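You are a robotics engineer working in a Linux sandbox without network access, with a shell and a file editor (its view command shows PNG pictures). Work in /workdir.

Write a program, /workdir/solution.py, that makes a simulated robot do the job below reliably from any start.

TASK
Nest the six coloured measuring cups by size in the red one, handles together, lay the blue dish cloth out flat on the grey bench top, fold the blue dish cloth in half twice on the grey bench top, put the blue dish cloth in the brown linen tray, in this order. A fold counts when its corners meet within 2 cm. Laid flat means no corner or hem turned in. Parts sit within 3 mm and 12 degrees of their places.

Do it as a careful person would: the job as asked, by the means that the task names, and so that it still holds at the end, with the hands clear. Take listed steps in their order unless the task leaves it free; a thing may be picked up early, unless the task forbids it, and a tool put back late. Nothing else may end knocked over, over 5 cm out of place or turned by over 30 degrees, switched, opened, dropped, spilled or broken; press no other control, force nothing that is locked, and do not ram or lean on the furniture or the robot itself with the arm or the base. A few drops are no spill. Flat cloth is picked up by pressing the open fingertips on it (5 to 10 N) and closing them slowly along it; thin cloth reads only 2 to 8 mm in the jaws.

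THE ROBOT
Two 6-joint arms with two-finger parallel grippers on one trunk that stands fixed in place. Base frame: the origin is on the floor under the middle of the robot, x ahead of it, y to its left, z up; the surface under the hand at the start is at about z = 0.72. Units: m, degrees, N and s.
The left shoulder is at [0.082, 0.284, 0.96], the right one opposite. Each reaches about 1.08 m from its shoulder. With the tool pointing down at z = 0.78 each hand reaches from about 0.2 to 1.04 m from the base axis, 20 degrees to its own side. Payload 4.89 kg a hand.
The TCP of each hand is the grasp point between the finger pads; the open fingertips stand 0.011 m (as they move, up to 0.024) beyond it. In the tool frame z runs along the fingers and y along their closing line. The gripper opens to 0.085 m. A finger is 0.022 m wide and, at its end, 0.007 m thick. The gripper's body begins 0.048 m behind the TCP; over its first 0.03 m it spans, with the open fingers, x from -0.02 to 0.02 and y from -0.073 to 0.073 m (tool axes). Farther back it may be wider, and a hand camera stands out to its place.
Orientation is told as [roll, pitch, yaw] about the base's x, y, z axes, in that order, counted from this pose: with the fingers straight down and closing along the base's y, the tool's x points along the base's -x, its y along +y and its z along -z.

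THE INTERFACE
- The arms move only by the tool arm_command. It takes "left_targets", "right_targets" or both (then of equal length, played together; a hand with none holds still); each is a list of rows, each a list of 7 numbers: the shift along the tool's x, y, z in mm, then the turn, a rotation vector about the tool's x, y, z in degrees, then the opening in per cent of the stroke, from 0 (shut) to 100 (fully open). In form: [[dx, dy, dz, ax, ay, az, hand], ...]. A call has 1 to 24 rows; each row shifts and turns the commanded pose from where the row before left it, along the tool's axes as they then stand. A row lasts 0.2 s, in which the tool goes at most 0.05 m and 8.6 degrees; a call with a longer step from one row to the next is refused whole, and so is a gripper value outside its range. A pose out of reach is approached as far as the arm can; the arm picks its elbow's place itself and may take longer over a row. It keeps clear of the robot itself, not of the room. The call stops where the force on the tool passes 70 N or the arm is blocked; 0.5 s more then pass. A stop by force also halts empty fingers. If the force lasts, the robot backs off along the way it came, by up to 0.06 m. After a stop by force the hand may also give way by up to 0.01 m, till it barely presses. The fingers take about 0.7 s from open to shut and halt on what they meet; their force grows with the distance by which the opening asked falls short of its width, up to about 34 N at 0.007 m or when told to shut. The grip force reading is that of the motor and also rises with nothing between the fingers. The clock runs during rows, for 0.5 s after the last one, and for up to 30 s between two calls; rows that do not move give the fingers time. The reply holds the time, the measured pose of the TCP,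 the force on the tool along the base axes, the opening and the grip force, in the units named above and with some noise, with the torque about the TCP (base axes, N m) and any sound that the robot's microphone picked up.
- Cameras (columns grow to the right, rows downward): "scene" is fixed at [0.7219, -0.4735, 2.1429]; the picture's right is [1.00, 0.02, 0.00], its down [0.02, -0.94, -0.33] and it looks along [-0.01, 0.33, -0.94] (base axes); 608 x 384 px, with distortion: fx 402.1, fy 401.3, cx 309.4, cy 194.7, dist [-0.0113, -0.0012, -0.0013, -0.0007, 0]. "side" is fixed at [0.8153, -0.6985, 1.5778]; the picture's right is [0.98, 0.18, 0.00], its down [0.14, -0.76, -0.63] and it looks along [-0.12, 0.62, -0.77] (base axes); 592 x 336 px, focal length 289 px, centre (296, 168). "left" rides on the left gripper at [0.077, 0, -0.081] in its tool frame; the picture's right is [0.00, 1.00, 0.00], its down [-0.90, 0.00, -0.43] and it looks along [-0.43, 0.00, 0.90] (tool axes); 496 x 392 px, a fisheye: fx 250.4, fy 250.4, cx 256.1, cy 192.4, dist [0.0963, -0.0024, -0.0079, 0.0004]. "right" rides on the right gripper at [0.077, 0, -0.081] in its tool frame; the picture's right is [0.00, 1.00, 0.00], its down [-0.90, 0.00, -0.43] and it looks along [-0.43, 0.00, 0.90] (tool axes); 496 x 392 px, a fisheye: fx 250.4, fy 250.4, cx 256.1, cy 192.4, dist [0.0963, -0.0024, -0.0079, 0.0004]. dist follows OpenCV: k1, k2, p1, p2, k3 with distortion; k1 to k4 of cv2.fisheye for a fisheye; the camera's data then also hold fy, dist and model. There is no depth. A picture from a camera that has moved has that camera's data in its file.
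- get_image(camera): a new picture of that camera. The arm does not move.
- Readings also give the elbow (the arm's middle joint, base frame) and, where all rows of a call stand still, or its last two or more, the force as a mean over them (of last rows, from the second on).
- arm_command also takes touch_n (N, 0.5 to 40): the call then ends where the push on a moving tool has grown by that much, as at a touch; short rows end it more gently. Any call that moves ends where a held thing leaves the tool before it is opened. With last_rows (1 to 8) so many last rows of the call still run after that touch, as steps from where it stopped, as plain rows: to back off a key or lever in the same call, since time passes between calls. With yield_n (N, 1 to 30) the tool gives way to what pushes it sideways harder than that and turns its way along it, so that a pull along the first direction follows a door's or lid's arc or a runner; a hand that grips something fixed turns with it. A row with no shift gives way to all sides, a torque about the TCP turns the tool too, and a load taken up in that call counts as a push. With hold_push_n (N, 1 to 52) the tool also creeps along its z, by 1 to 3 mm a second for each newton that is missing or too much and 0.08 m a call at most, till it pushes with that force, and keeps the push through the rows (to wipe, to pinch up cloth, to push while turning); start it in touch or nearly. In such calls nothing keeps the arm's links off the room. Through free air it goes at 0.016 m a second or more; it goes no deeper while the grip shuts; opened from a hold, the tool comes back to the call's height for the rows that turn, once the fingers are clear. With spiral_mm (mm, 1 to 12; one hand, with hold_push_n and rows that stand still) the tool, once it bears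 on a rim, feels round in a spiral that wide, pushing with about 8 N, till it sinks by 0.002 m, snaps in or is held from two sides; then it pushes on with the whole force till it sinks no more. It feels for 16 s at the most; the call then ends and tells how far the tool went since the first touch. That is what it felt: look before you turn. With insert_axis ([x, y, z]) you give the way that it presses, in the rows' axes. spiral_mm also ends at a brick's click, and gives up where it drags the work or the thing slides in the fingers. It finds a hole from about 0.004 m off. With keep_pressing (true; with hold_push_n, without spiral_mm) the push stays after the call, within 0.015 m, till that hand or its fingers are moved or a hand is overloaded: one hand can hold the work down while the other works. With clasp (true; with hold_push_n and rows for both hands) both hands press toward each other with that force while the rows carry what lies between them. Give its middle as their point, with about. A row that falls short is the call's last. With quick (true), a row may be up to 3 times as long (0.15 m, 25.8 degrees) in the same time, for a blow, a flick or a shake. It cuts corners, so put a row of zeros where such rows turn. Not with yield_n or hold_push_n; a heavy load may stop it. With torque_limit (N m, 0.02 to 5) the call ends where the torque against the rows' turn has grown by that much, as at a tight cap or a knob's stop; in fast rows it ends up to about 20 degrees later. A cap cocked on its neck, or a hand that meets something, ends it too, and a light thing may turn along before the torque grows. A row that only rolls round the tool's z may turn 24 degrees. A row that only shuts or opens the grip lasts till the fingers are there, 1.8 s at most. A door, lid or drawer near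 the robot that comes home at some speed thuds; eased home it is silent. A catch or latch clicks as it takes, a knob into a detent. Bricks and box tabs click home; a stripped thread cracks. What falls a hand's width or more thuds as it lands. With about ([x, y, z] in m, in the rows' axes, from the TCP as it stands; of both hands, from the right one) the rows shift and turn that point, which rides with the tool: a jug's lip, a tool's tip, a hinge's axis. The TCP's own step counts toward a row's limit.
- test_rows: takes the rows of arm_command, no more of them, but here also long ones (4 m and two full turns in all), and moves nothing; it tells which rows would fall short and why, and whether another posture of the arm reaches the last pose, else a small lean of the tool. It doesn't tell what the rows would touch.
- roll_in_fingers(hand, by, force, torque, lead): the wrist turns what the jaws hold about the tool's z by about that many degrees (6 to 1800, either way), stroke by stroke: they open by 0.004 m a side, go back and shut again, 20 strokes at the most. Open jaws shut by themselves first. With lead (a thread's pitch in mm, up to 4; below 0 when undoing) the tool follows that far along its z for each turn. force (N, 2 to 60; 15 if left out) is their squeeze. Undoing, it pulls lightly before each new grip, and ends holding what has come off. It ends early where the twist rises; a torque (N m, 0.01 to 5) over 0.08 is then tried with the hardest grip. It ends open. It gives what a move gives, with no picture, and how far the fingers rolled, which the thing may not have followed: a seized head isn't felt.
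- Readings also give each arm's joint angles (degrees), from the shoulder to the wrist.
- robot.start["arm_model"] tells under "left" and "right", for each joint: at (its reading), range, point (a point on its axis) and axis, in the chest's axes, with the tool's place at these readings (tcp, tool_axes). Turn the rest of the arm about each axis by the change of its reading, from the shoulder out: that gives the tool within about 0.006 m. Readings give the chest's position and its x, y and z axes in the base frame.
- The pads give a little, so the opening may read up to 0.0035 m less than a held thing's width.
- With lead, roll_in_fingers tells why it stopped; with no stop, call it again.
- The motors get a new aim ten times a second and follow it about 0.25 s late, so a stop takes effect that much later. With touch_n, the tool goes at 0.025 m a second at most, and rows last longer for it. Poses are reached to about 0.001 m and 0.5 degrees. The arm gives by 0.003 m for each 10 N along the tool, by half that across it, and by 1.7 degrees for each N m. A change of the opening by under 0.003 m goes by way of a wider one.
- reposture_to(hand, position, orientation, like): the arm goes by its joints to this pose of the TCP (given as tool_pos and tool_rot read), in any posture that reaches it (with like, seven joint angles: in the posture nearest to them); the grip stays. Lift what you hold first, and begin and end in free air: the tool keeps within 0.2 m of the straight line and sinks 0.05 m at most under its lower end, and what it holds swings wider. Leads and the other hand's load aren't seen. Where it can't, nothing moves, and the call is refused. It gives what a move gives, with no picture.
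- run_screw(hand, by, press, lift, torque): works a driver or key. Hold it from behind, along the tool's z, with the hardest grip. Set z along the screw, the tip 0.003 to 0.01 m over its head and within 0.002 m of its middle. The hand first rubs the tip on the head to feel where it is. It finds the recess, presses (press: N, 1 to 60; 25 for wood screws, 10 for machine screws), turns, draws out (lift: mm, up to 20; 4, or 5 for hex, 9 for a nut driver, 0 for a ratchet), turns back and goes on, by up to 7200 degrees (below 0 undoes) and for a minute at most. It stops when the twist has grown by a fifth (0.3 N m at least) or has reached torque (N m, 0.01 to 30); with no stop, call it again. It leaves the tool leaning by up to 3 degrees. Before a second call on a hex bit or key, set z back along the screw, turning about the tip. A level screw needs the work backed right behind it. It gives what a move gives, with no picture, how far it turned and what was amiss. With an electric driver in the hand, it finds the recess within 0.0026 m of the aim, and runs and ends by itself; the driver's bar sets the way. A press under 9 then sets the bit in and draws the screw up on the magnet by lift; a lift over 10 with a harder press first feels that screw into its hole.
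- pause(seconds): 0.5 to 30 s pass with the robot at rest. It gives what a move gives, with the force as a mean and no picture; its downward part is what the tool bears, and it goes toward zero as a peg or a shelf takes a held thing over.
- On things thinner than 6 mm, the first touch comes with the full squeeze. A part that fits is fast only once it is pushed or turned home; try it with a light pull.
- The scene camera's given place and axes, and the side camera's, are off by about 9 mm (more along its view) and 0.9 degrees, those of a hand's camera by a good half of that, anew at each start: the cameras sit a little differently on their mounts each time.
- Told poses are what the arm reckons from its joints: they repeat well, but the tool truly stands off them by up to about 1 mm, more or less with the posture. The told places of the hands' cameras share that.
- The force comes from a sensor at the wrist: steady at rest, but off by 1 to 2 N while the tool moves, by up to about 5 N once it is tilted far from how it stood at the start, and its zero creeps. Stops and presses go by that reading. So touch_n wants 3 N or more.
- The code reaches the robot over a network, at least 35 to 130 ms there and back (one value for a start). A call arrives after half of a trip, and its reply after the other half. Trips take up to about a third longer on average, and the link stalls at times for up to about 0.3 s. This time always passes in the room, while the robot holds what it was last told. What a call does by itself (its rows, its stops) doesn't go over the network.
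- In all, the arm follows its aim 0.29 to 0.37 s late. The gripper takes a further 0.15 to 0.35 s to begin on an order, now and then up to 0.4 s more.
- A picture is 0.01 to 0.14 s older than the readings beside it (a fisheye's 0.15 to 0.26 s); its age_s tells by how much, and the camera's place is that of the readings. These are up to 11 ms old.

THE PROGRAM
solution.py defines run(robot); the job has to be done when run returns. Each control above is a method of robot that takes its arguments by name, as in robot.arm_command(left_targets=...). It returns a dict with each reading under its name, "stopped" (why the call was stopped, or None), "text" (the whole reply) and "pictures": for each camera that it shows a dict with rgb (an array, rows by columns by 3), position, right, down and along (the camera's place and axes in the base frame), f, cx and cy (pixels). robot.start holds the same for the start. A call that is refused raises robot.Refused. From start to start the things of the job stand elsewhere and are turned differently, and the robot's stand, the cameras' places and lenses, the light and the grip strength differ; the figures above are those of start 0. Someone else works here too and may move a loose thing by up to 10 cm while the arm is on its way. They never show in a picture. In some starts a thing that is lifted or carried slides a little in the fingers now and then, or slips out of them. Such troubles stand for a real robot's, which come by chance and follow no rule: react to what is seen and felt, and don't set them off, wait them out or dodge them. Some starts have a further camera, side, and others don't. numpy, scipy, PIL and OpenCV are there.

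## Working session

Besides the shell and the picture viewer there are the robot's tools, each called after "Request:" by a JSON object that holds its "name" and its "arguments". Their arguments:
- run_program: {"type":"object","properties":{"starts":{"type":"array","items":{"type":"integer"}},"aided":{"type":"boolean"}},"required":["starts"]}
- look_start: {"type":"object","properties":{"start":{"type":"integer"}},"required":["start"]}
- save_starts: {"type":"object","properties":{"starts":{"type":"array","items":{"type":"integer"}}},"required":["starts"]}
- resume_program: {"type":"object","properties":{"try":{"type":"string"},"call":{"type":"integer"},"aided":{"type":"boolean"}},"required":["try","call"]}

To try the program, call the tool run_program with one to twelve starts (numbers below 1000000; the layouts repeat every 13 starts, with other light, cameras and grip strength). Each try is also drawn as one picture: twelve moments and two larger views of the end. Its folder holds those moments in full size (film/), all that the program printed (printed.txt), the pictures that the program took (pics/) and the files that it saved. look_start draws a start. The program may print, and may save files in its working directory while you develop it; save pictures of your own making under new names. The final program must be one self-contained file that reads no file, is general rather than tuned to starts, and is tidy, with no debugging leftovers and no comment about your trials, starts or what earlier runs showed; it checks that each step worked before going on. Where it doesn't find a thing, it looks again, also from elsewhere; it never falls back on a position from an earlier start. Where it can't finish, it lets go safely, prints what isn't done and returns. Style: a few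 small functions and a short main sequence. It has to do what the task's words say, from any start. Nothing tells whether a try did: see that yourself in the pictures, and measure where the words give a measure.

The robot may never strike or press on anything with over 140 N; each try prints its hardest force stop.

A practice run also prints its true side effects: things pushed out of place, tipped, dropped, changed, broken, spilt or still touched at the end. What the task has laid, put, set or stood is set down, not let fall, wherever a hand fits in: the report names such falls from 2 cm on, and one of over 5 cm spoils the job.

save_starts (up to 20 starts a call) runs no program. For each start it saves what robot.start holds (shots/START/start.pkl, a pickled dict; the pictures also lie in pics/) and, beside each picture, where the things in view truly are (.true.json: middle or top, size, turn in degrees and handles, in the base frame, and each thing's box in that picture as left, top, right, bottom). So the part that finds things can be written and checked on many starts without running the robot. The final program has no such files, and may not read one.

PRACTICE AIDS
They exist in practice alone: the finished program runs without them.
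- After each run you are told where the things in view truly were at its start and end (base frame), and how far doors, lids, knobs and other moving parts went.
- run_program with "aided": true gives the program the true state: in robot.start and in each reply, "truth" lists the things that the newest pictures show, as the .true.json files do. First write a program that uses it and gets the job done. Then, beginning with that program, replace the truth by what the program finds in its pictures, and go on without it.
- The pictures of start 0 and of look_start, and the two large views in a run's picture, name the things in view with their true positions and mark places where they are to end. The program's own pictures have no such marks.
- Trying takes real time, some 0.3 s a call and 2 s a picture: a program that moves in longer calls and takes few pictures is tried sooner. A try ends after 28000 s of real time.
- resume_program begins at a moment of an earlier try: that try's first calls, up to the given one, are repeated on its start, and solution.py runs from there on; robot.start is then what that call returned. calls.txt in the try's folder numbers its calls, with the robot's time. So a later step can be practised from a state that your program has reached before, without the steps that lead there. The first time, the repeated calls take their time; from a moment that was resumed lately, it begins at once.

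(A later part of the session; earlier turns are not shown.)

```bash
cd /workdir && cat src/expH.py && cat src/fold.py
```

```text
def tru(rig, tag, cam='left'):
    rig.view(cam); oc, c = true_corners()
    say('#%d' % (len(LOG) - 1), '%-7s' % tag, ' '.join('%4d %4d %3d |' % tuple(v) for v in ((oc[ORDER] - [EDGE[0], 0, 0.72]) * 1000).round()), [round(rig.width(h) * 1000, 1) for h in HANDS], c['top_z'], rig.now['time_s'])
    return oc[ORDER]
EDGE = [0]
def jaws(lip, yaw, span, facing, lean, gap):
    """A pair of waypoints with the lower fingertips on a line through lip."""
    return pair(lip + gap / 2 * (np.sign(lean) * np.cos(np.radians(lean)) * heading(yaw) + abs(np.sin(np.radians(lean))) * UP), yaw, span, facing, lean, gap)
def bite(rig, bench, y, span, facing):
    at = lambda x, z, gap: jaws(np.array([bench.edge + x, y, BENCH_Z + z]), 0, span, facing, 40, gap)
    rig.move(together([at(-0.03, 0.12, 0.065), at(-0.05, 0.0, 0.065), at(-0.035, -0.026, 0.065)]))
    rig.move(together([at(-0.008, -0.026, 0.065), at(-0.008, -0.026, 0.065)]), step=0.01); tru(rig, 'under')
    rig.move(together([at(-0.005, 0.003, 0.055)] + [at(-0.005, 0.003, g) for g in (0.045, 0.035, 0.025, 0.015, 0.005, 0, 0, 0)]), step=0.008); tru(rig, 'bitten')
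def over(rig, bench, y, span, facing, tab, bottom):
    xc = max(bench.edge + 0.02, 0.5)
    at = lambda x, z, lean: pair(np.array([x, y, BENCH_Z + z]), 0, span, facing, lean)
    carry(rig, [at(xc - 0.01, 0.06, 30), at(xc, 0.15, 0), at(xc + 0.07, 0.125, -25), at(xc + 0.115, 0.075, -40), at(xc + 0.115, 0.075, -40)], 0.02)
    tru(rig, 'over', 'right'); oc = tru(rig, 'over'); snap(rig, 'side', 'over')
    a, b = bottom(oc); yaw = bearing(a - b) - 90
    end = level((a + b) / 2 - tab * heading(yaw)) + BENCH_Z * UP
    carry(rig, [pair(end - 0.015 * heading(yaw) + 0.035 * UP, yaw, span, facing, -40)] + [pair(end + 0.012 * UP, yaw, span, facing, -40)] * 3, 0.012)
    tru(rig, 'laid')
    slip_out(rig, 0.04 * heading(yaw) + 0.01 * UP); tru(rig, 'free')
def run(robot):
    rig = fresh(robot); bench = true_bench(rig); e = EDGE[0] = bench.edge; OVER = 0.025
    top = see_cloth(rig, bench, bench.at(0.66)); ring = open_ring(top, find_corners(top)); set_order(ring)
    oc = tru(rig, 'flat', 'right')
    right, left = sorted(sorted(ring, key=lambda c: c.pos[0])[:2], key=lambda c: c.pos[1])
    yaw = bearing(left.pos - right.pos) - 90; middle = (left.pos + right.pos) / 2 + 0.05 * heading(yaw)
    turn_in(rig, middle, yaw, IN, 0.0); come_down(rig, pair(middle, yaw, 0.28, IN))
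    rig.move(together([{h: STILL[0] for h in HANDS}] * 4 + [pair(bench.at(e - OVER + 0.05, 0.007), 0, 0.283, IN)] * 3), step=0.012, hold_push_n=5)
    rig.move({h: [shifted(rig, h, 0.1 * UP)] for h in HANDS}); oc = tru(rig, 'slid')
    bite(rig, bench, bench.lane, 0.293, IN)
    over(rig, bench, bench.lane, 0.293, IN, 0.019, lambda oc: (oc[1], oc[2]))
    top = see_cloth(rig, bench, bench.at(0.6)); strip = outline_box(top); boxed(top, strip, 'fold1'); oc = tru(rig, 'fold1', 'right')
    by = -90 - strip.yaw
    come_down(rig, {'right': reached('right', strip.middle + 0.005 * UP, down(90 + by + 90), STROKE)} if 0 else {'right': reached('right', strip.middle + 0.005 * UP, down(strip.yaw), STROKE)})
    rig.move({'right': STILL * 5 + [reached('right', p + 0.005 * UP, down(yaw), STROKE) for p, yaw in ((bench.at(strip.middle[0]), strip.yaw), (bench.at(e + 0.19), -90), (bench.at(e + SIDE / 2 - OVER), -90))] + STILL}, step=0.012, spin=5, hold_push_n=5)
    rig.move({'right': [shifted(rig, 'right', 0.1 * UP)]})
    top = see_cloth(rig, bench, bench.at(e + 0.14)); strip = outline_box(top); boxed(top, strip, 'turned'); oc = tru(rig, 'turned', 'right')
    turn_in(rig, bench.at(e + 0.05), 0, OUT, 0.065)
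    bite(rig, bench, strip.middle[1], 0.118, OUT)
    def bottom(oc):
        far = oc[oc[:, 2].argsort()[:2]].mean(0); m = np.array([far[0], strip.middle[1], 0.72])
        return m + [0, 0.08, 0], m - [0, 0.08, 0]
    over(rig, bench, strip.middle[1], 0.118, OUT, 0.019, bottom)
    top = see_cloth(rig, bench, bench.at(0.6)); boxed(top, outline_box(top), 'fold2'); tru(rig, 'fold2', 'right')


Box = namedtuple("Box", "middle yaw depth width filled")
LEAN = 35                              # of the hands while they draw a folded cloth along


def outline_box(top, near=0.0):
    """The least rectangle round the cloth: its depth lies along the heading yaw, which is within 45 degrees of near."""
    yaw = near + wrap(4 * (cv2.minAreaRect(top.body[:, :2].astype(np.float32))[2] - near)) / 4
    spots = top.body @ turn(UP, yaw)
    low, high = np.percentile(spots, [0.1, 99.9], axis=0)
    depth, width, _ = high - low + CELL
    return Box(turn(UP, yaw) @ (low + high) / 2, yaw, depth, width, top.area / (depth * width))


def slip_out(rig, back):
    """Opens the leaning hands with their lower fingers kept in place, and draws them back from the crease, then up."""
    paths = {}
    for h in holding(rig):
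        opened = 0.02 * rig.rot(h)[:, 1] * np.sign(rig.rot(h)[2, 1])
        paths[h] = [(rig.pos(h) + opened, None, 0.04), *STILL * 2, shifted(rig, h, opened + back),
                    shifted(rig, h, opened + 1.2 * back + 0.09 * UP)]
    rig.move(paths, step=0.01)


def fold(rig, bench, middle, yaw, span, gap, facing, force, tag):
    """Pinches the cloth on its middle line, lets both halves hang and draws them up over the bench's edge."""
    turn_in(rig, middle, yaw, facing, gap)
    come_down(rig, pair(middle, yaw, span, facing, gap=gap))
    edge, crease = bench.edge, max(bench.edge + 0.19, 0.66)
    path = [(edge - 0.035, 0.07, 0), (edge + 0.04, 0.04, -20), (edge + 0.09, 0.02, -LEAN), *[(crease, 0.014, -LEAN)] * 2]
    if not pinch(rig, {h: np.zeros(3) for h in HANDS}, force):
        let_go(rig)
    elif (carry(rig, swing(middle + 0.17 * UP, yaw, bench.at(edge - 0.035, 0.18), span, facing), 0.025)
          and not phase(rig, 'hang' + tag, 180, 'left')
          and carry(rig, [pair(bench.at(x, height), 0, span, facing, lean) for x, height, lean in path], 0.03)):
        phase(rig, 'laid' + tag, 180, 'left')
        slip_out(rig, 0.06 * heading(0))
    else:
        haul(rig, bench)
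    top = see_cloth(rig, bench, bench.at(crease - 0.07))
    phase(rig, 'fold' + tag, 180)
    return top


def fold_twice(rig, bench, ring):
    """Folds the flat cloth in half and in half again; gives its outline's box, or None if a fold is off."""
    set_order(ring)
    middles = [(a.pos + b.pos) / 2 for a, b in zip(ring, ring[1:] + ring)]
    right, *_, left = sorted(middles, key=lambda point: point[1])
    yaw = bearing(left - right) - 90
    top = fold(rig, bench, (left + right) / 2, yaw, 0.262, P['gap1'], IN, 7, '1')
    strip = outline_box(top)
    boxed(top, strip, 'fold1')
    if not (strip.depth < SIDE / 2 + 0.025 and abs(strip.width - SIDE) < 0.025):
        return None
    for h in HANDS:
        rig.look(h, strip.middle + np.array([-strip.depth, OUTWARD[h] * strip.width, 0]) / 2 + [0.02, -OUTWARD[h] * 0.02, 0], 0.25)
    white_hem = unit(sum((corner.kind - 0.5) * corner.pos for corner in ring)) @ heading(yaw + 90)
    middle = strip.middle + (strip.depth / 2 - 0.083) * heading(strip.yaw) + WHITE_HEM / 2 * white_hem * heading(strip.yaw + 90)
    oc = true_corners()[0][ORDER]; line = oc[:2].mean(0) - oc[2:].mean(0)
    say('AIM2 off %.1f yaw %.1f white %.1f' % ((middle - oc.mean(0)) @ unit(level(line)) * 1000, wrap(strip.yaw + 90 - bearing(line)), white_hem))
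    top = fold(rig, bench, middle, strip.yaw + 90, 0.116, P['gap2'], OUT, P['force2'], '2')
    square = outline_box(top)
    boxed(top, square, 'fold2', [middle])
    rig.look("left", square.middle + [-0.065, 0.065, 0], 0.25)
    return square if max(square.depth, square.width) < SIDE / 2 + 0.03 else None


def slide(rig, bench, square, place, by):
    """Presses on the folded cloth with the right hand, turns it that far and slides it along the lane to a place."""
    start = bench.at(max(square.middle[0], bench.edge + 0.14))
    stops = [(start, -by), (start, 0), (bench.at(max(place[0] + start[0], 2 * start[0]) / 2), 0), (place, 0)]
    rig.move({"left": [(PARK["left"], down(), None)]})
    come_down(rig, {"right": reached("right", square.middle + 0.008 * UP, down(-by), STROKE)})
    rig.move({"right": STILL * 5 + [reached("right", point + 0.003 * UP, down(yaw), STROKE) for point, yaw in stops] + STILL},
             step=0.012, spin=6, hold_push_n=5)
    rig.move({"right": [shifted(rig, "right", 0.08 * UP)]})


def put_in_tray(rig, bench, square):
    """Slides the folded cloth up to the tray and tows it in by its crease; gives the top view that follows."""
    way = bench.tray.yaw - 90
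    ahead = heading(way)
    place = level(bench.tray.middle - 0.265 * ahead) + BENCH_Z * UP
    slide(rig, bench, square, place, way - square.yaw + 90 * (P['lead'] == 1))
    top = see_cloth(rig, bench, place)
    square = outline_box(top, way)
    boxed(top, square, 'staged'); say('STAGED', square.middle - place, square.yaw - way)
    frame = way + 180 + 90 * (P['lead'] == 1)
    phase(rig, 'staged', frame)
    bite = P['bite']
    inward = -heading(square.yaw)
    grip = Grip(square.middle + (bite - square.depth / 2) * inward, inward, bite + 0.014, heading(square.yaw + 90))
    rot = turn(heading(square.yaw + 90), P['tilt']) @ down(square.yaw + 90)
    pos = tip_pose(start_of(grip) + 0.004 * UP, rot, grip.gap)
    come_down(rig, {"right": (pos, leaned("right", pos + 0.04 * UP, rot, inward), grip.gap)})
    if pinch(rig, {"right": grip.pos - start_of(grip)}):
        phase(rig, 'taken', frame, 'right')
        rot = turn(heading(way + 90), LEAN) @ down(way + 90)
        end = 0.095 - bite
        path = [(-0.2, 0.072), (-0.06, 0.072), (-0.02, 0.055), (end - 0.015, 0.025), (end, 0.017), (end, 0.017)]
        places = [level(bench.tray.middle) + s * ahead + (BENCH_Z + height) * UP for s, height in path]
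        if carry(rig, [{"right": (tip_pose(point, rot, 0), rot, 0)} for point in places], 0.012, ["right"]):
            phase(rig, 'towed', frame, 'right')
            slip_out(rig, 0.035 * ahead + 0.025 * UP)
    let_go(rig)
    top = see_cloth(rig, bench, bench.tray.middle)
    square = outline_box(top, way)
    boxed(top, square, 'tray'); phase(rig, 'tray', frame); say('INTRAY', (square.middle - bench.tray.middle) @ turn(UP, way), square.yaw - way)
    rig.look("right", square.middle + 0.065 * (heading(frame) + heading(frame - 90)), 0.25)
    return top
```

```bash
cd /workdir && cat src/base.py src/cam.py src/reach.py src/dbg.py; cat mk.sh
```

```text
import functools
import itertools
from collections import namedtuple

import cv2
import numpy as np
from scipy import ndimage
from scipy.spatial.transform import Rotation as Rot

HANDS = ("left", "right")
OUTWARD = {"left": 1.0, "right": -1.0}
DOWN = np.diag([-1.0, 1.0, -1.0])      # tool axes with the fingers straight down
UP = np.array([0.0, 0.0, 1.0])
STROKE = 0.085
STILL = [(None, None, None)]          # a waypoint that keeps position, axes and gap


class Stuck(Exception):
    """A step can't be finished."""


def unit(v):
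    v = np.asarray(v, float)
    return v / max(np.linalg.norm(v), 1e-12)


def wrap(deg):
    return (deg + 180.0) % 360.0 - 180.0


def turn(axis, deg):
    return Rot.from_rotvec(unit(axis) * np.radians(deg)).as_matrix()


def down(yaw=0.0, pitch=0.0, roll=0.0):
    """Tool axes for an orientation told as the robot tells it."""
    return Rot.from_euler("xyz", [roll, pitch, yaw], degrees=True).as_matrix() @ DOWN


def tip_reach(gap):
    """How far the fingertips stand beyond the TCP at this opening."""
    sine = 0.651 - (STROKE - gap) / 0.1143
    return 0.011 + 0.05715 * (np.sqrt(1 - sine ** 2) - 0.759)


def solve(misfit, x, soft, prior=None, rounds=4):
    """Robust least squares from x on; a prior is (expected values, weights). Also gives the misfit left."""
    expected, weights = prior or (x, np.full(len(x), 1e-3))
    for _ in range(rounds):
        left = misfit(x)
        slopes = np.stack([(misfit(x + d) - left) / 1e-5 for d in np.eye(len(x)) * 1e-5], axis=1)
        trust = 1 / (1 + (left / soft) ** 2)
        normal = slopes.T @ (slopes * trust[:, None]) + np.diag(weights ** 2)
        x = x - np.linalg.solve(normal, slopes.T @ (trust * left) + weights ** 2 * (x - expected))
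    return x, misfit(x)


def heading(deg):
    return np.array([np.cos(np.radians(deg)), np.sin(np.radians(deg)), 0.0])


def bearing(v):
    return np.degrees(np.arctan2(v[1], v[0]))


def level(v):
    return np.array([v[0], v[1], 0.0])


def swing_twist(start, end):
    """The turn between two tool orientations: a tilt of the tool's z (rotation vector), then a roll (degrees)."""
    relative = start.T @ end
    axis = np.cross(UP, relative[:, 2])
    swing = unit(axis) * np.arctan2(np.linalg.norm(axis), relative[2, 2])
    return swing, bearing((Rot.from_rotvec(-swing).as_matrix() @ relative)[:, 0])


class Arms:
    """Moves of both hands to poses in the base frame."""

    def __init__(self, robot):
        self.robot = robot
        self.now = robot.start
        self.gap = {h: min(self.now[h + "_finger_gap"], STROKE) for h in HANDS}

    def pos(self, hand):
        return np.array(self.now[hand + "_tool_pos"], float)

    def rot(self, hand):
        roll, pitch, yaw = self.now[hand + "_tool_rot"]
        return down(yaw, pitch, roll)

    def force(self, hand):
        return np.array(self.now.get(hand + "_mean force", self.now[hand + "_force"]), float)

    def width(self, hand):
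        return self.now[hand + "_finger_gap"]

    def rows(self, paths, step, spin):
        """Rows that take each hand through its (position, axes, gap) waypoints, in step with the other."""
        state = {h: (self.pos(h), self.rot(h), self.gap[h]) for h in paths}
        rows = {h: [] for h in paths}
        for k in range(max(len(path) for path in paths.values())):
            legs, count = {}, 1
            for h, path in paths.items():
                p0, r0, _ = state[h]
                state[h] = [old if new is None else new for old, new in zip(state[h], (path[k:] + STILL)[0])]
                p1, r1, gap = state[h]
                swing, twist = swing_twist(r0, r1)
                twist += 360 * round((wrist_roll(h, p0, r0) - wrist_roll(h, p1, r1) - twist) / 360)
                legs[h] = (np.subtract(p1, p0), r0, swing, twist, gap)
                count = max(count, int(np.ceil(max(np.linalg.norm(legs[h][0]) / step,
                                                   np.hypot(np.degrees(np.linalg.norm(swing)), twist) / spin))))
            for h, (shift, r0, swing, twist, gap) in legs.items():
                axes = [r0 @ Rot.from_rotvec(swing * t).as_matrix() @ turn(UP, twist * t)
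                        for t in np.linspace(0, 1, count + 1)]
                for a, b in zip(axes, axes[1:]):
                    row = [*(a.T @ shift * 1000 / count), *Rot.from_matrix(a.T @ b).as_rotvec(degrees=True),
                           np.clip(gap / STROKE * 100, 0, 100)]
                    rows[h].append([round(float(v), 4) for v in row])
        return rows

    def move(self, paths, step=0.045, spin=8.4, **options):
        """Plays the waypoints; returns why the robot stopped, or None."""
        rows = self.rows(paths, step, spin)
        for first in range(0, len(next(iter(rows.values()))), 24):
            part = {h: r[first:first + 24] for h, r in rows.items()}
            self.now = self.robot.arm_command(**{h + "_targets": r for h, r in part.items()}, **options)
            self.gap.update({h: r[-1][6] / 100 * STROKE for h, r in part.items()})
            if self.now["stopped"]:
                break
        return self.now["stopped"]

    def go(self, hand, pos=None, rot=None, gap=None, **options):
        return self.move({hand: [(pos, rot, gap)]}, **options)

    def picture(self, camera):
        self.shot = self.robot.get_image(camera=camera)
        return self.shot["pictures"][camera]


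class View:
    """One picture with its camera."""

    def __init__(self, picture):
        self.rgb = np.asarray(picture["rgb"])
        self.pos = np.array(picture["position"], float)
        axes = np.array([picture["right"], picture["down"], picture["along"]], float).T
        self.axes = Rot.from_matrix(axes).as_matrix()
        self.focal = np.array([picture["f"], picture.get("fy", picture["f"])], float)
        self.centre = np.array([picture["cx"], picture["cy"]], float)
        self.dist = np.array(picture.get("dist", np.zeros(5)), float)
        self.fisheye = picture.get("model") == "fisheye"

    def pixels(self, points):
        """Where points of the base frame show in the picture."""
        q = (np.asarray(points, float) - self.pos) @ self.axes
        k = self.dist
        if self.fisheye:
            r = np.maximum(np.hypot(q[..., 0], q[..., 1]), 1e-9)
            t = np.minimum(np.arctan2(r, q[..., 2]), 1.45)
            t2 = t * t
            flat = q[..., :2] * (t * (1 + t2 * (k[0] + t2 * (k[1] + t2 * (k[2] + t2 * k[3])))) / r)[..., None]
        else:
            x, y = (q[..., i] / np.maximum(q[..., 2], 1e-3) for i in (0, 1))
            r2 = np.minimum(x * x + y * y, 2.5)
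            gain = 1 + r2 * (k[0] + r2 * (k[1] + r2 * k[4]))
            flat = np.stack([x * gain + 2 * k[2] * x * y + k[3] * (r2 + 2 * x * x),
                             y * gain + k[2] * (r2 + 2 * y * y) + 2 * k[3] * x * y], -1)
        return flat * self.focal + self.centre

    def rays(self, pixels):
        """Directions in the base frame of these pixels."""
        pixels = np.asarray(pixels, float)
        matrix = np.array([[self.focal[0], 0, self.centre[0]], [0, self.focal[1], self.centre[1]], [0, 0, 1]])
        undo = cv2.fisheye.undistortPoints if self.fisheye else cv2.undistortPoints
        flat = undo(pixels.reshape(-1, 1, 2), matrix, self.dist).reshape(-1, 2)
        q = np.c_[flat, np.ones(len(flat))]
        q /= np.linalg.norm(q, axis=1, keepdims=True)
        return (q @ self.axes.T).reshape(*pixels.shape[:-1], 3)

    def on_plane(self, pixels, z):
        """The points at height z that these pixels show."""
        rays = self.rays(pixels)
        return self.pos + rays * ((z - self.pos[2]) / np.minimum(rays[..., 2:], -1e-3))

    def sample(self, points, image=None):
        """The picture's values at a grid of points; black outside the picture."""
        uv = self.pixels(points).astype(np.float32)
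        return cv2.remap(self.rgb if image is None else image, uv[..., 0], uv[..., 1], cv2.INTER_LINEAR)


ARM_BASE = {"left": np.array([0.06, 0.42, 0.96]), "right": np.array([0.06, -0.42, 0.96])}
FULL_STRETCH = 0.805                   # shoulder to first wrist joint, elbow still a little bent
FULL_ROLL = 173.5                      # of the last joint, either way
HAND_BALLS = np.array([[0, 0.03, -0.01, 0.016], [0, -0.03, -0.01, 0.016], [0, 0.042, -0.055, 0.026],   # centre, radius
                       [0, -0.042, -0.055, 0.026], [0, 0, -0.11, 0.045], [0, 0, -0.175, 0.048],
                       [0, 0, -0.242, 0.07], [0.077, 0, -0.09, 0.032]])


def first_wrist(hand, pos, rot):
    """The first wrist joint seen from the shoulder, and the arm's heading, with the tool at this pose."""
    wrist = np.asarray(pos) - 0.242 * rot[:, 2] - ARM_BASE[hand]
    swing = np.degrees(np.arcsin(min(0.134 / np.hypot(*wrist[:2]), 1.0)))
    ahead = heading(bearing(wrist) + OUTWARD[hand] * swing)
    return wrist - 0.1 * unit(np.cross(rot[:, 2], np.cross(UP, ahead))), ahead


def stretch(hand, pos, rot):
    joint, ahead = first_wrist(hand, pos, rot)
    return np.hypot(joint @ ahead, joint[2])


def wrist_roll(hand, pos, rot):
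    """The angle of the arm's last joint with the tool at this pose."""
    link = np.cross(rot[:, 2], np.cross(UP, first_wrist(hand, pos, rot)[1])) @ rot
    return bearing(-link)


def within_roll(hand, pos, rot, side):
    """The nearest orientation that the last joint reaches when it is wound to that side (1 or -1)."""
    beyond = wrap(wrist_roll(hand, pos, rot) - side * (FULL_ROLL - 1))
    return rot @ turn(UP, beyond) if 0 < beyond * side < 90 else rot


def reaches(hand, pos, rot):
    return stretch(hand, pos, rot) < FULL_STRETCH and abs(wrist_roll(hand, pos, rot)) < FULL_ROLL


def leaned(hand, pos, rot, axis=None, most=60):
    """The orientation nearest to rot, leaned outward (about axis, if given) as far as the arm needs to reach pos."""
    outward = np.cross(unit(level(np.asarray(pos) - ARM_BASE[hand])), UP)
    axis = outward if axis is None else axis * np.sign(axis @ outward)
    for angle in range(0, most + 1, 2):
        tilted = turn(axis, angle) @ rot
        if stretch(hand, pos, tilted) < FULL_STRETCH:
            break
    return tilted


def arm_balls(hand, pos, rot):
    """Balls (centre and radius) that cover the hand, the wrist and the forearm."""
    joint, ahead = first_wrist(hand, pos, rot)
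    inline = (joint @ ahead) * ahead + joint[2] * UP
    span = np.linalg.norm(inline)
    along = (0.425 ** 2 - 0.392 ** 2 + span ** 2) / (2 * span)
    rise = unit(np.cross(inline, np.cross(UP, ahead))) * np.sqrt(max(0.425 ** 2 - along ** 2, 0))
    links = np.vstack([joint, np.linspace(inline, inline * along / span + rise, 6)]) + ARM_BASE[hand]
    return np.r_[np.c_[pos + HAND_BALLS[:, :3] @ rot.T, HAND_BALLS[:, 3]], np.c_[links, np.full(7, 0.065)]]


def room_between(poses):
    """The least distance between the two arms at these tool poses."""
    a, b = (arm_balls(h, *poses[h][:2]) for h in HANDS)
    return np.min(np.linalg.norm(a[:, None, :3] - b[:, :3], axis=2) - a[:, 3:] - b[:, 3])

import pickle, time
LOG = []
def say(*a):
    with open('out.txt', 'a') as f:
        print(*[np.round(x, 4).tolist() if isinstance(x, (np.ndarray, float)) else x for x in a], file=f)
def cloth(arms):
    for th in getattr(arms, 'shot', arms.now).get('truth', []):
        if th['name'] == 'blue dish cloth':
            return th
def thing(arms, name):
    for th in getattr(arms, 'shot', {}).get('truth', []) + arms.robot.start.get('truth', []):
        if th['name'] == name:
            return th
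def keep(entry):
    LOG.append(entry)
    with open('log.pkl', 'ab') as f:
        pickle.dump(entry, f)
def snap(arms, cam, tag):
    if cam not in HANDS and cam not in arms.robot.start['pictures']: return
    arms.picture(cam)
    keep((tag, cam, {**arms.now, **arms.shot}))
    c = cloth(arms)
    say('pic', len(LOG) - 1, tag, cam, arms.now['time_s'], c and (c['own_corners'], c['lies_open'], c['top_z']))
    return c
_move = Arms.move
def _checked(self, paths, **k):
    s = _move(self, paths, **k)
    for h, path in paths.items():
        goal = [p for p, _, _ in path if p is not None]
        if 'touch_n' not in k and (s or (goal and 'hold_push_n' not in k and np.linalg.norm(goal[-1] - self.pos(h)) > 0.012)):
            say('!!SHORT', h, self.now['time_s'], np.array(goal[-1] if goal else [0]), self.pos(h), s, self.width(h), self.force(h))
    return s
Arms.move = _checked
NPIC = [0]
def sides(c):
    oc = np.array(c['own_corners'])
    return (np.linalg.norm(oc - np.roll(oc, 1, 0), axis=1) * 1000).round().astype(int).tolist()
def gaps(c):
    c = np.array(c['own_corners']); return sorted(int(round(1000 * np.linalg.norm(c[i] - c[j]))) for i, j in itertools.combinations(range(4), 2))
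def shown(top, corners, plan, tag, points=()):
    rig = RIG[0]; im = RIG[1].sample(top.points)[:, :, ::-1].astype(np.float32)
    im = np.clip(im * min(2.2, 225 / np.percentile(im, 98)), 0, 255).astype(np.uint8)
    px = lambda q: tuple(int(round(a)) for a in ((q - top.origin)[1::-1] / CELL))
    for k in corners:
        cv2.putText(im, '%d' % (k.fit * 100), px(k.pos), 0, 0.38, (0, 0, 0), 1)
    c = cloth(rig)
    for k in (c['own_corners'] if c else []): cv2.circle(im, px(np.array(k)), 2, (0, 0, 255), -1)
    for h, g in (plan.grips if plan else {}).items():
        s = start_of(g); cv2.line(im, px(s - g.inward * g.gap / 2), px(s + g.inward * g.gap / 2), (0, 255, 255) if h == 'left' else (0, 128, 255), 2)
    for p in points: cv2.circle(im, px(p), 2, (0, 255, 0), -1)
    cv2.imwrite('top_%02d_%s.png' % (NPIC[0], tag), im[20:-20, 20:-20])
    say('SEE', NPIC[0], '#%d' % (len(LOG) - 1), tag, 't', rig.now['time_s'], 'area %.3f' % (top.area / SIDE ** 2), [int(k.fit * 100) for k in corners],
        c and ('open', c['lies_open'], sides(c) if tag in ('p', 'open') else gaps(c), c['top_z']),
        plan and 'plan facing %d yaw %d span %.3f/%.3f away %d' % (plan.facing, plan.yaw, plan.span, plan.hold.length, plan.away))
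    NPIC[0] += 1
RIG = []
_view = Rig.view
def _logged(self, hand):
    v = _view(self, hand)
    RIG[:] = [self, v]
    keep(('view', hand, {**self.now, **self.shot, 'mount': self.mount[hand]}))
    return v
Rig.view = _logged
def report(rig, colours, name, cup):
    t = [t for t in rig.shot.get('truth', []) if t['name'] == name + ' nesting cup']
    line = ['cup', len(LOG) - 1, name]
    if cup:
        line += ['fit %.2f tilt %.0f' % (cup.fit, tilt_of(cup)), cup.rim.round(3), '%.0f' % bearing(cup.axes[:, 0])]
        if t:
            t = t[0]; p = np.array(t['centre']) - (t['size'][0] - t['size'][1]) / 2 * heading(t['yaw']) + 0.028 * UP
            line += ['err', ((cup.rim - p) * 1000).round(1), '%.1f' % wrap(bearing(cup.axes[:, 0]) - t['yaw']), t['tilt']]
    say(*line)
def told(rig, bench):
    b, tr, bo = (thing(rig, n) for n in ('grey bench top', 'linen tray', 'drying board'))
    say('BENCH', bench.edge, bench.lane, bench.tray.middle, bench.tray.yaw, bench.board,
        b and tr and bo and ('err', round(bench.edge - b['top'][0] + 0.345, 3), (bench.tray.middle - tr['top']).round(3).tolist(), round(bench.board[1] - bo['centre'][1] + 0.125, 3)))
def fresh(robot):
    """For resumed tries."""
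    robot.start = {**robot.start, **robot.pause(seconds=0.5)}
    rig = Rig.__new__(Rig); Arms.__init__(rig, robot)
    rig.mount = {h: (np.zeros(6), 9) for h in HANDS}
    rig.move({h: [(PARK[h], down(), STROKE)] + STILL * 2 for h in HANDS})
    for h in HANDS: rig.view(h)
    robot.start['pictures'] = {}
    return rig
def fake_nest(rig, bench):
    bench.nest = [Cup('red', bench.board + [0.03, 0.047, 0.088], turn(UP, 90))]
def true_bench(rig):
    b = Bench.__new__(Bench); top, tr, bo = (thing(rig, n) for n in ('grey bench top', 'linen tray', 'drying board'))
    b.edge = top['top'][0] - 0.345; b.tray = Tray(np.array(tr['top']), wrap(4 * tr['yaw']) / 4)
    b.board = np.array([bo['centre'][0], bo['centre'][1] - 0.125, 0.72]); fake_nest(rig, b)
    return b
REC = {}

import json, random
RECS = []; VARY = {}; STATE = [None]
def record(rig, top, corners):
    c = cloth(rig)
    if not c: return
    STATE[0] = dict(own=c['own_corners'], open=c['lies_open'], topz=c['top_z'], area=top.area / SIDE ** 2, fits=[(k.pos[:2].tolist(), k.fit) for k in corners], flat=bool(open_ring(top, corners)))
    if RECS and 'after' not in RECS[-1]: RECS[-1]['after'] = STATE[0]
    json.dump(RECS, open('recs.json', 'w'), default=float)
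    rnd = random.Random(int(top.blue.sum() * 1000)); P.update({k: rnd.choice(v) for k, v in VARY.items()}); REC.clear()
def recorded(plan):
    RECS.append(dict(P=dict(P), before=STATE[0], facing=plan.facing, hem=plan.hold.hem, away=bool(plan.away), yaw=plan.yaw, span=plan.span, length=plan.hold.length, grips={h: [g.pos.tolist(), g.inward.tolist()] for h, g in plan.grips.items()}, **REC))
def boxed(top, box, tag, points=()):
    shown(top, [], None, tag, points); c = cloth(RIG[0])
    say('BOX', tag, box.middle[:2].round(3), 'yaw %.1f depth %.3f width %.3f filled %.2f' % box[1:], c and c['own_corners'])

def closed(rig, looks):
    c = None; ring = [k for k, _ in looks]
    for e in LOG[::-1]:
        c = c or next((t for t in e[2].get('truth', []) if t['name'] == 'blue dish cloth'), None)
    if not c: return
    oc = np.array(c['own_corners'])
    say('CLOSE #%d' % (len(LOG) - 4), rig.now['time_s'], sides(c), c['top_z'], 'seen %d' % (1000 * shortest_side(ring)[0]),
        *['%.1f:%d' % (n * 1000, 1000 * np.linalg.norm((oc - k.pos)[:, :2], axis=1).min()) for k, n in looks])
ORDER = [0, 1, 2, 3]
def true_corners():
    for e in LOG[::-1]:
        for t in e[2].get('truth', []):
            if t['name'] == 'blue dish cloth': return np.array(t['own_corners']), t
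def set_order(ring):
    if not LOG or true_corners() is None: return
    oc, c = true_corners(); near, far = np.argsort(oc[:, 0]).reshape(2, 2)
    near = near[np.argsort(oc[near, 1])]; far = far[np.argsort(oc[far, 1])]
    ORDER[:] = [near[1], far[1], far[0], near[0]]
    say('FLAT', sides(c), c['top_z'], 'err', np.round([(k.pos - oc[np.linalg.norm(oc - k.pos, axis=1).argmin()])[:2] * 1000 for k in ring]).astype(int).tolist())
def phase(rig, tag, yaw=0.0, cam=None):
    """Layers L1..L4 along the heading yaw (u), across it (v), and up."""
    if cam: rig.picture(cam); keep((tag, cam, {**rig.now, **rig.shot}))
    if true_corners() is None: return
    oc, c = true_corners(); oc = oc[ORDER]; w = [round(rig.width(h) * 1000, 1) for h in HANDS]
    if tag.endswith('1'):
        r = (np.array([oc[0] - oc[1], oc[3] - oc[2]]) @ turn(UP, yaw) * 1000).round().astype(int); worst = np.linalg.norm(r, axis=1).max()
    else:
        r = ((oc - level(oc.mean(0)) - 0.72 * UP) @ turn(UP, yaw) * 1000).round().astype(int); worst = gaps(c)[-1]
    say('PH #%d' % (len(LOG) - 1), '%-6s' % tag, ' '.join('%4d %4d %3d |' % tuple(v) for v in r), '%d' % worst, w, c['top_z'], rig.now['time_s'])
#!/bin/bash
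# mk.sh extra files...  -> solution.py ; lib0.py
cd /workdir
CORE="src/base.py src/cam.py src/reach.py src/calib.py src/eyes.py src/cup_see.py src/bench.py src/cup_do.py src/cloth_see.py src/cloth_do.py src/fold.py"
cat $CORE > lib0.py
cat $CORE "$@" > solution.py
python -c "import ast;ast.parse(open('solution.py').read())"
```

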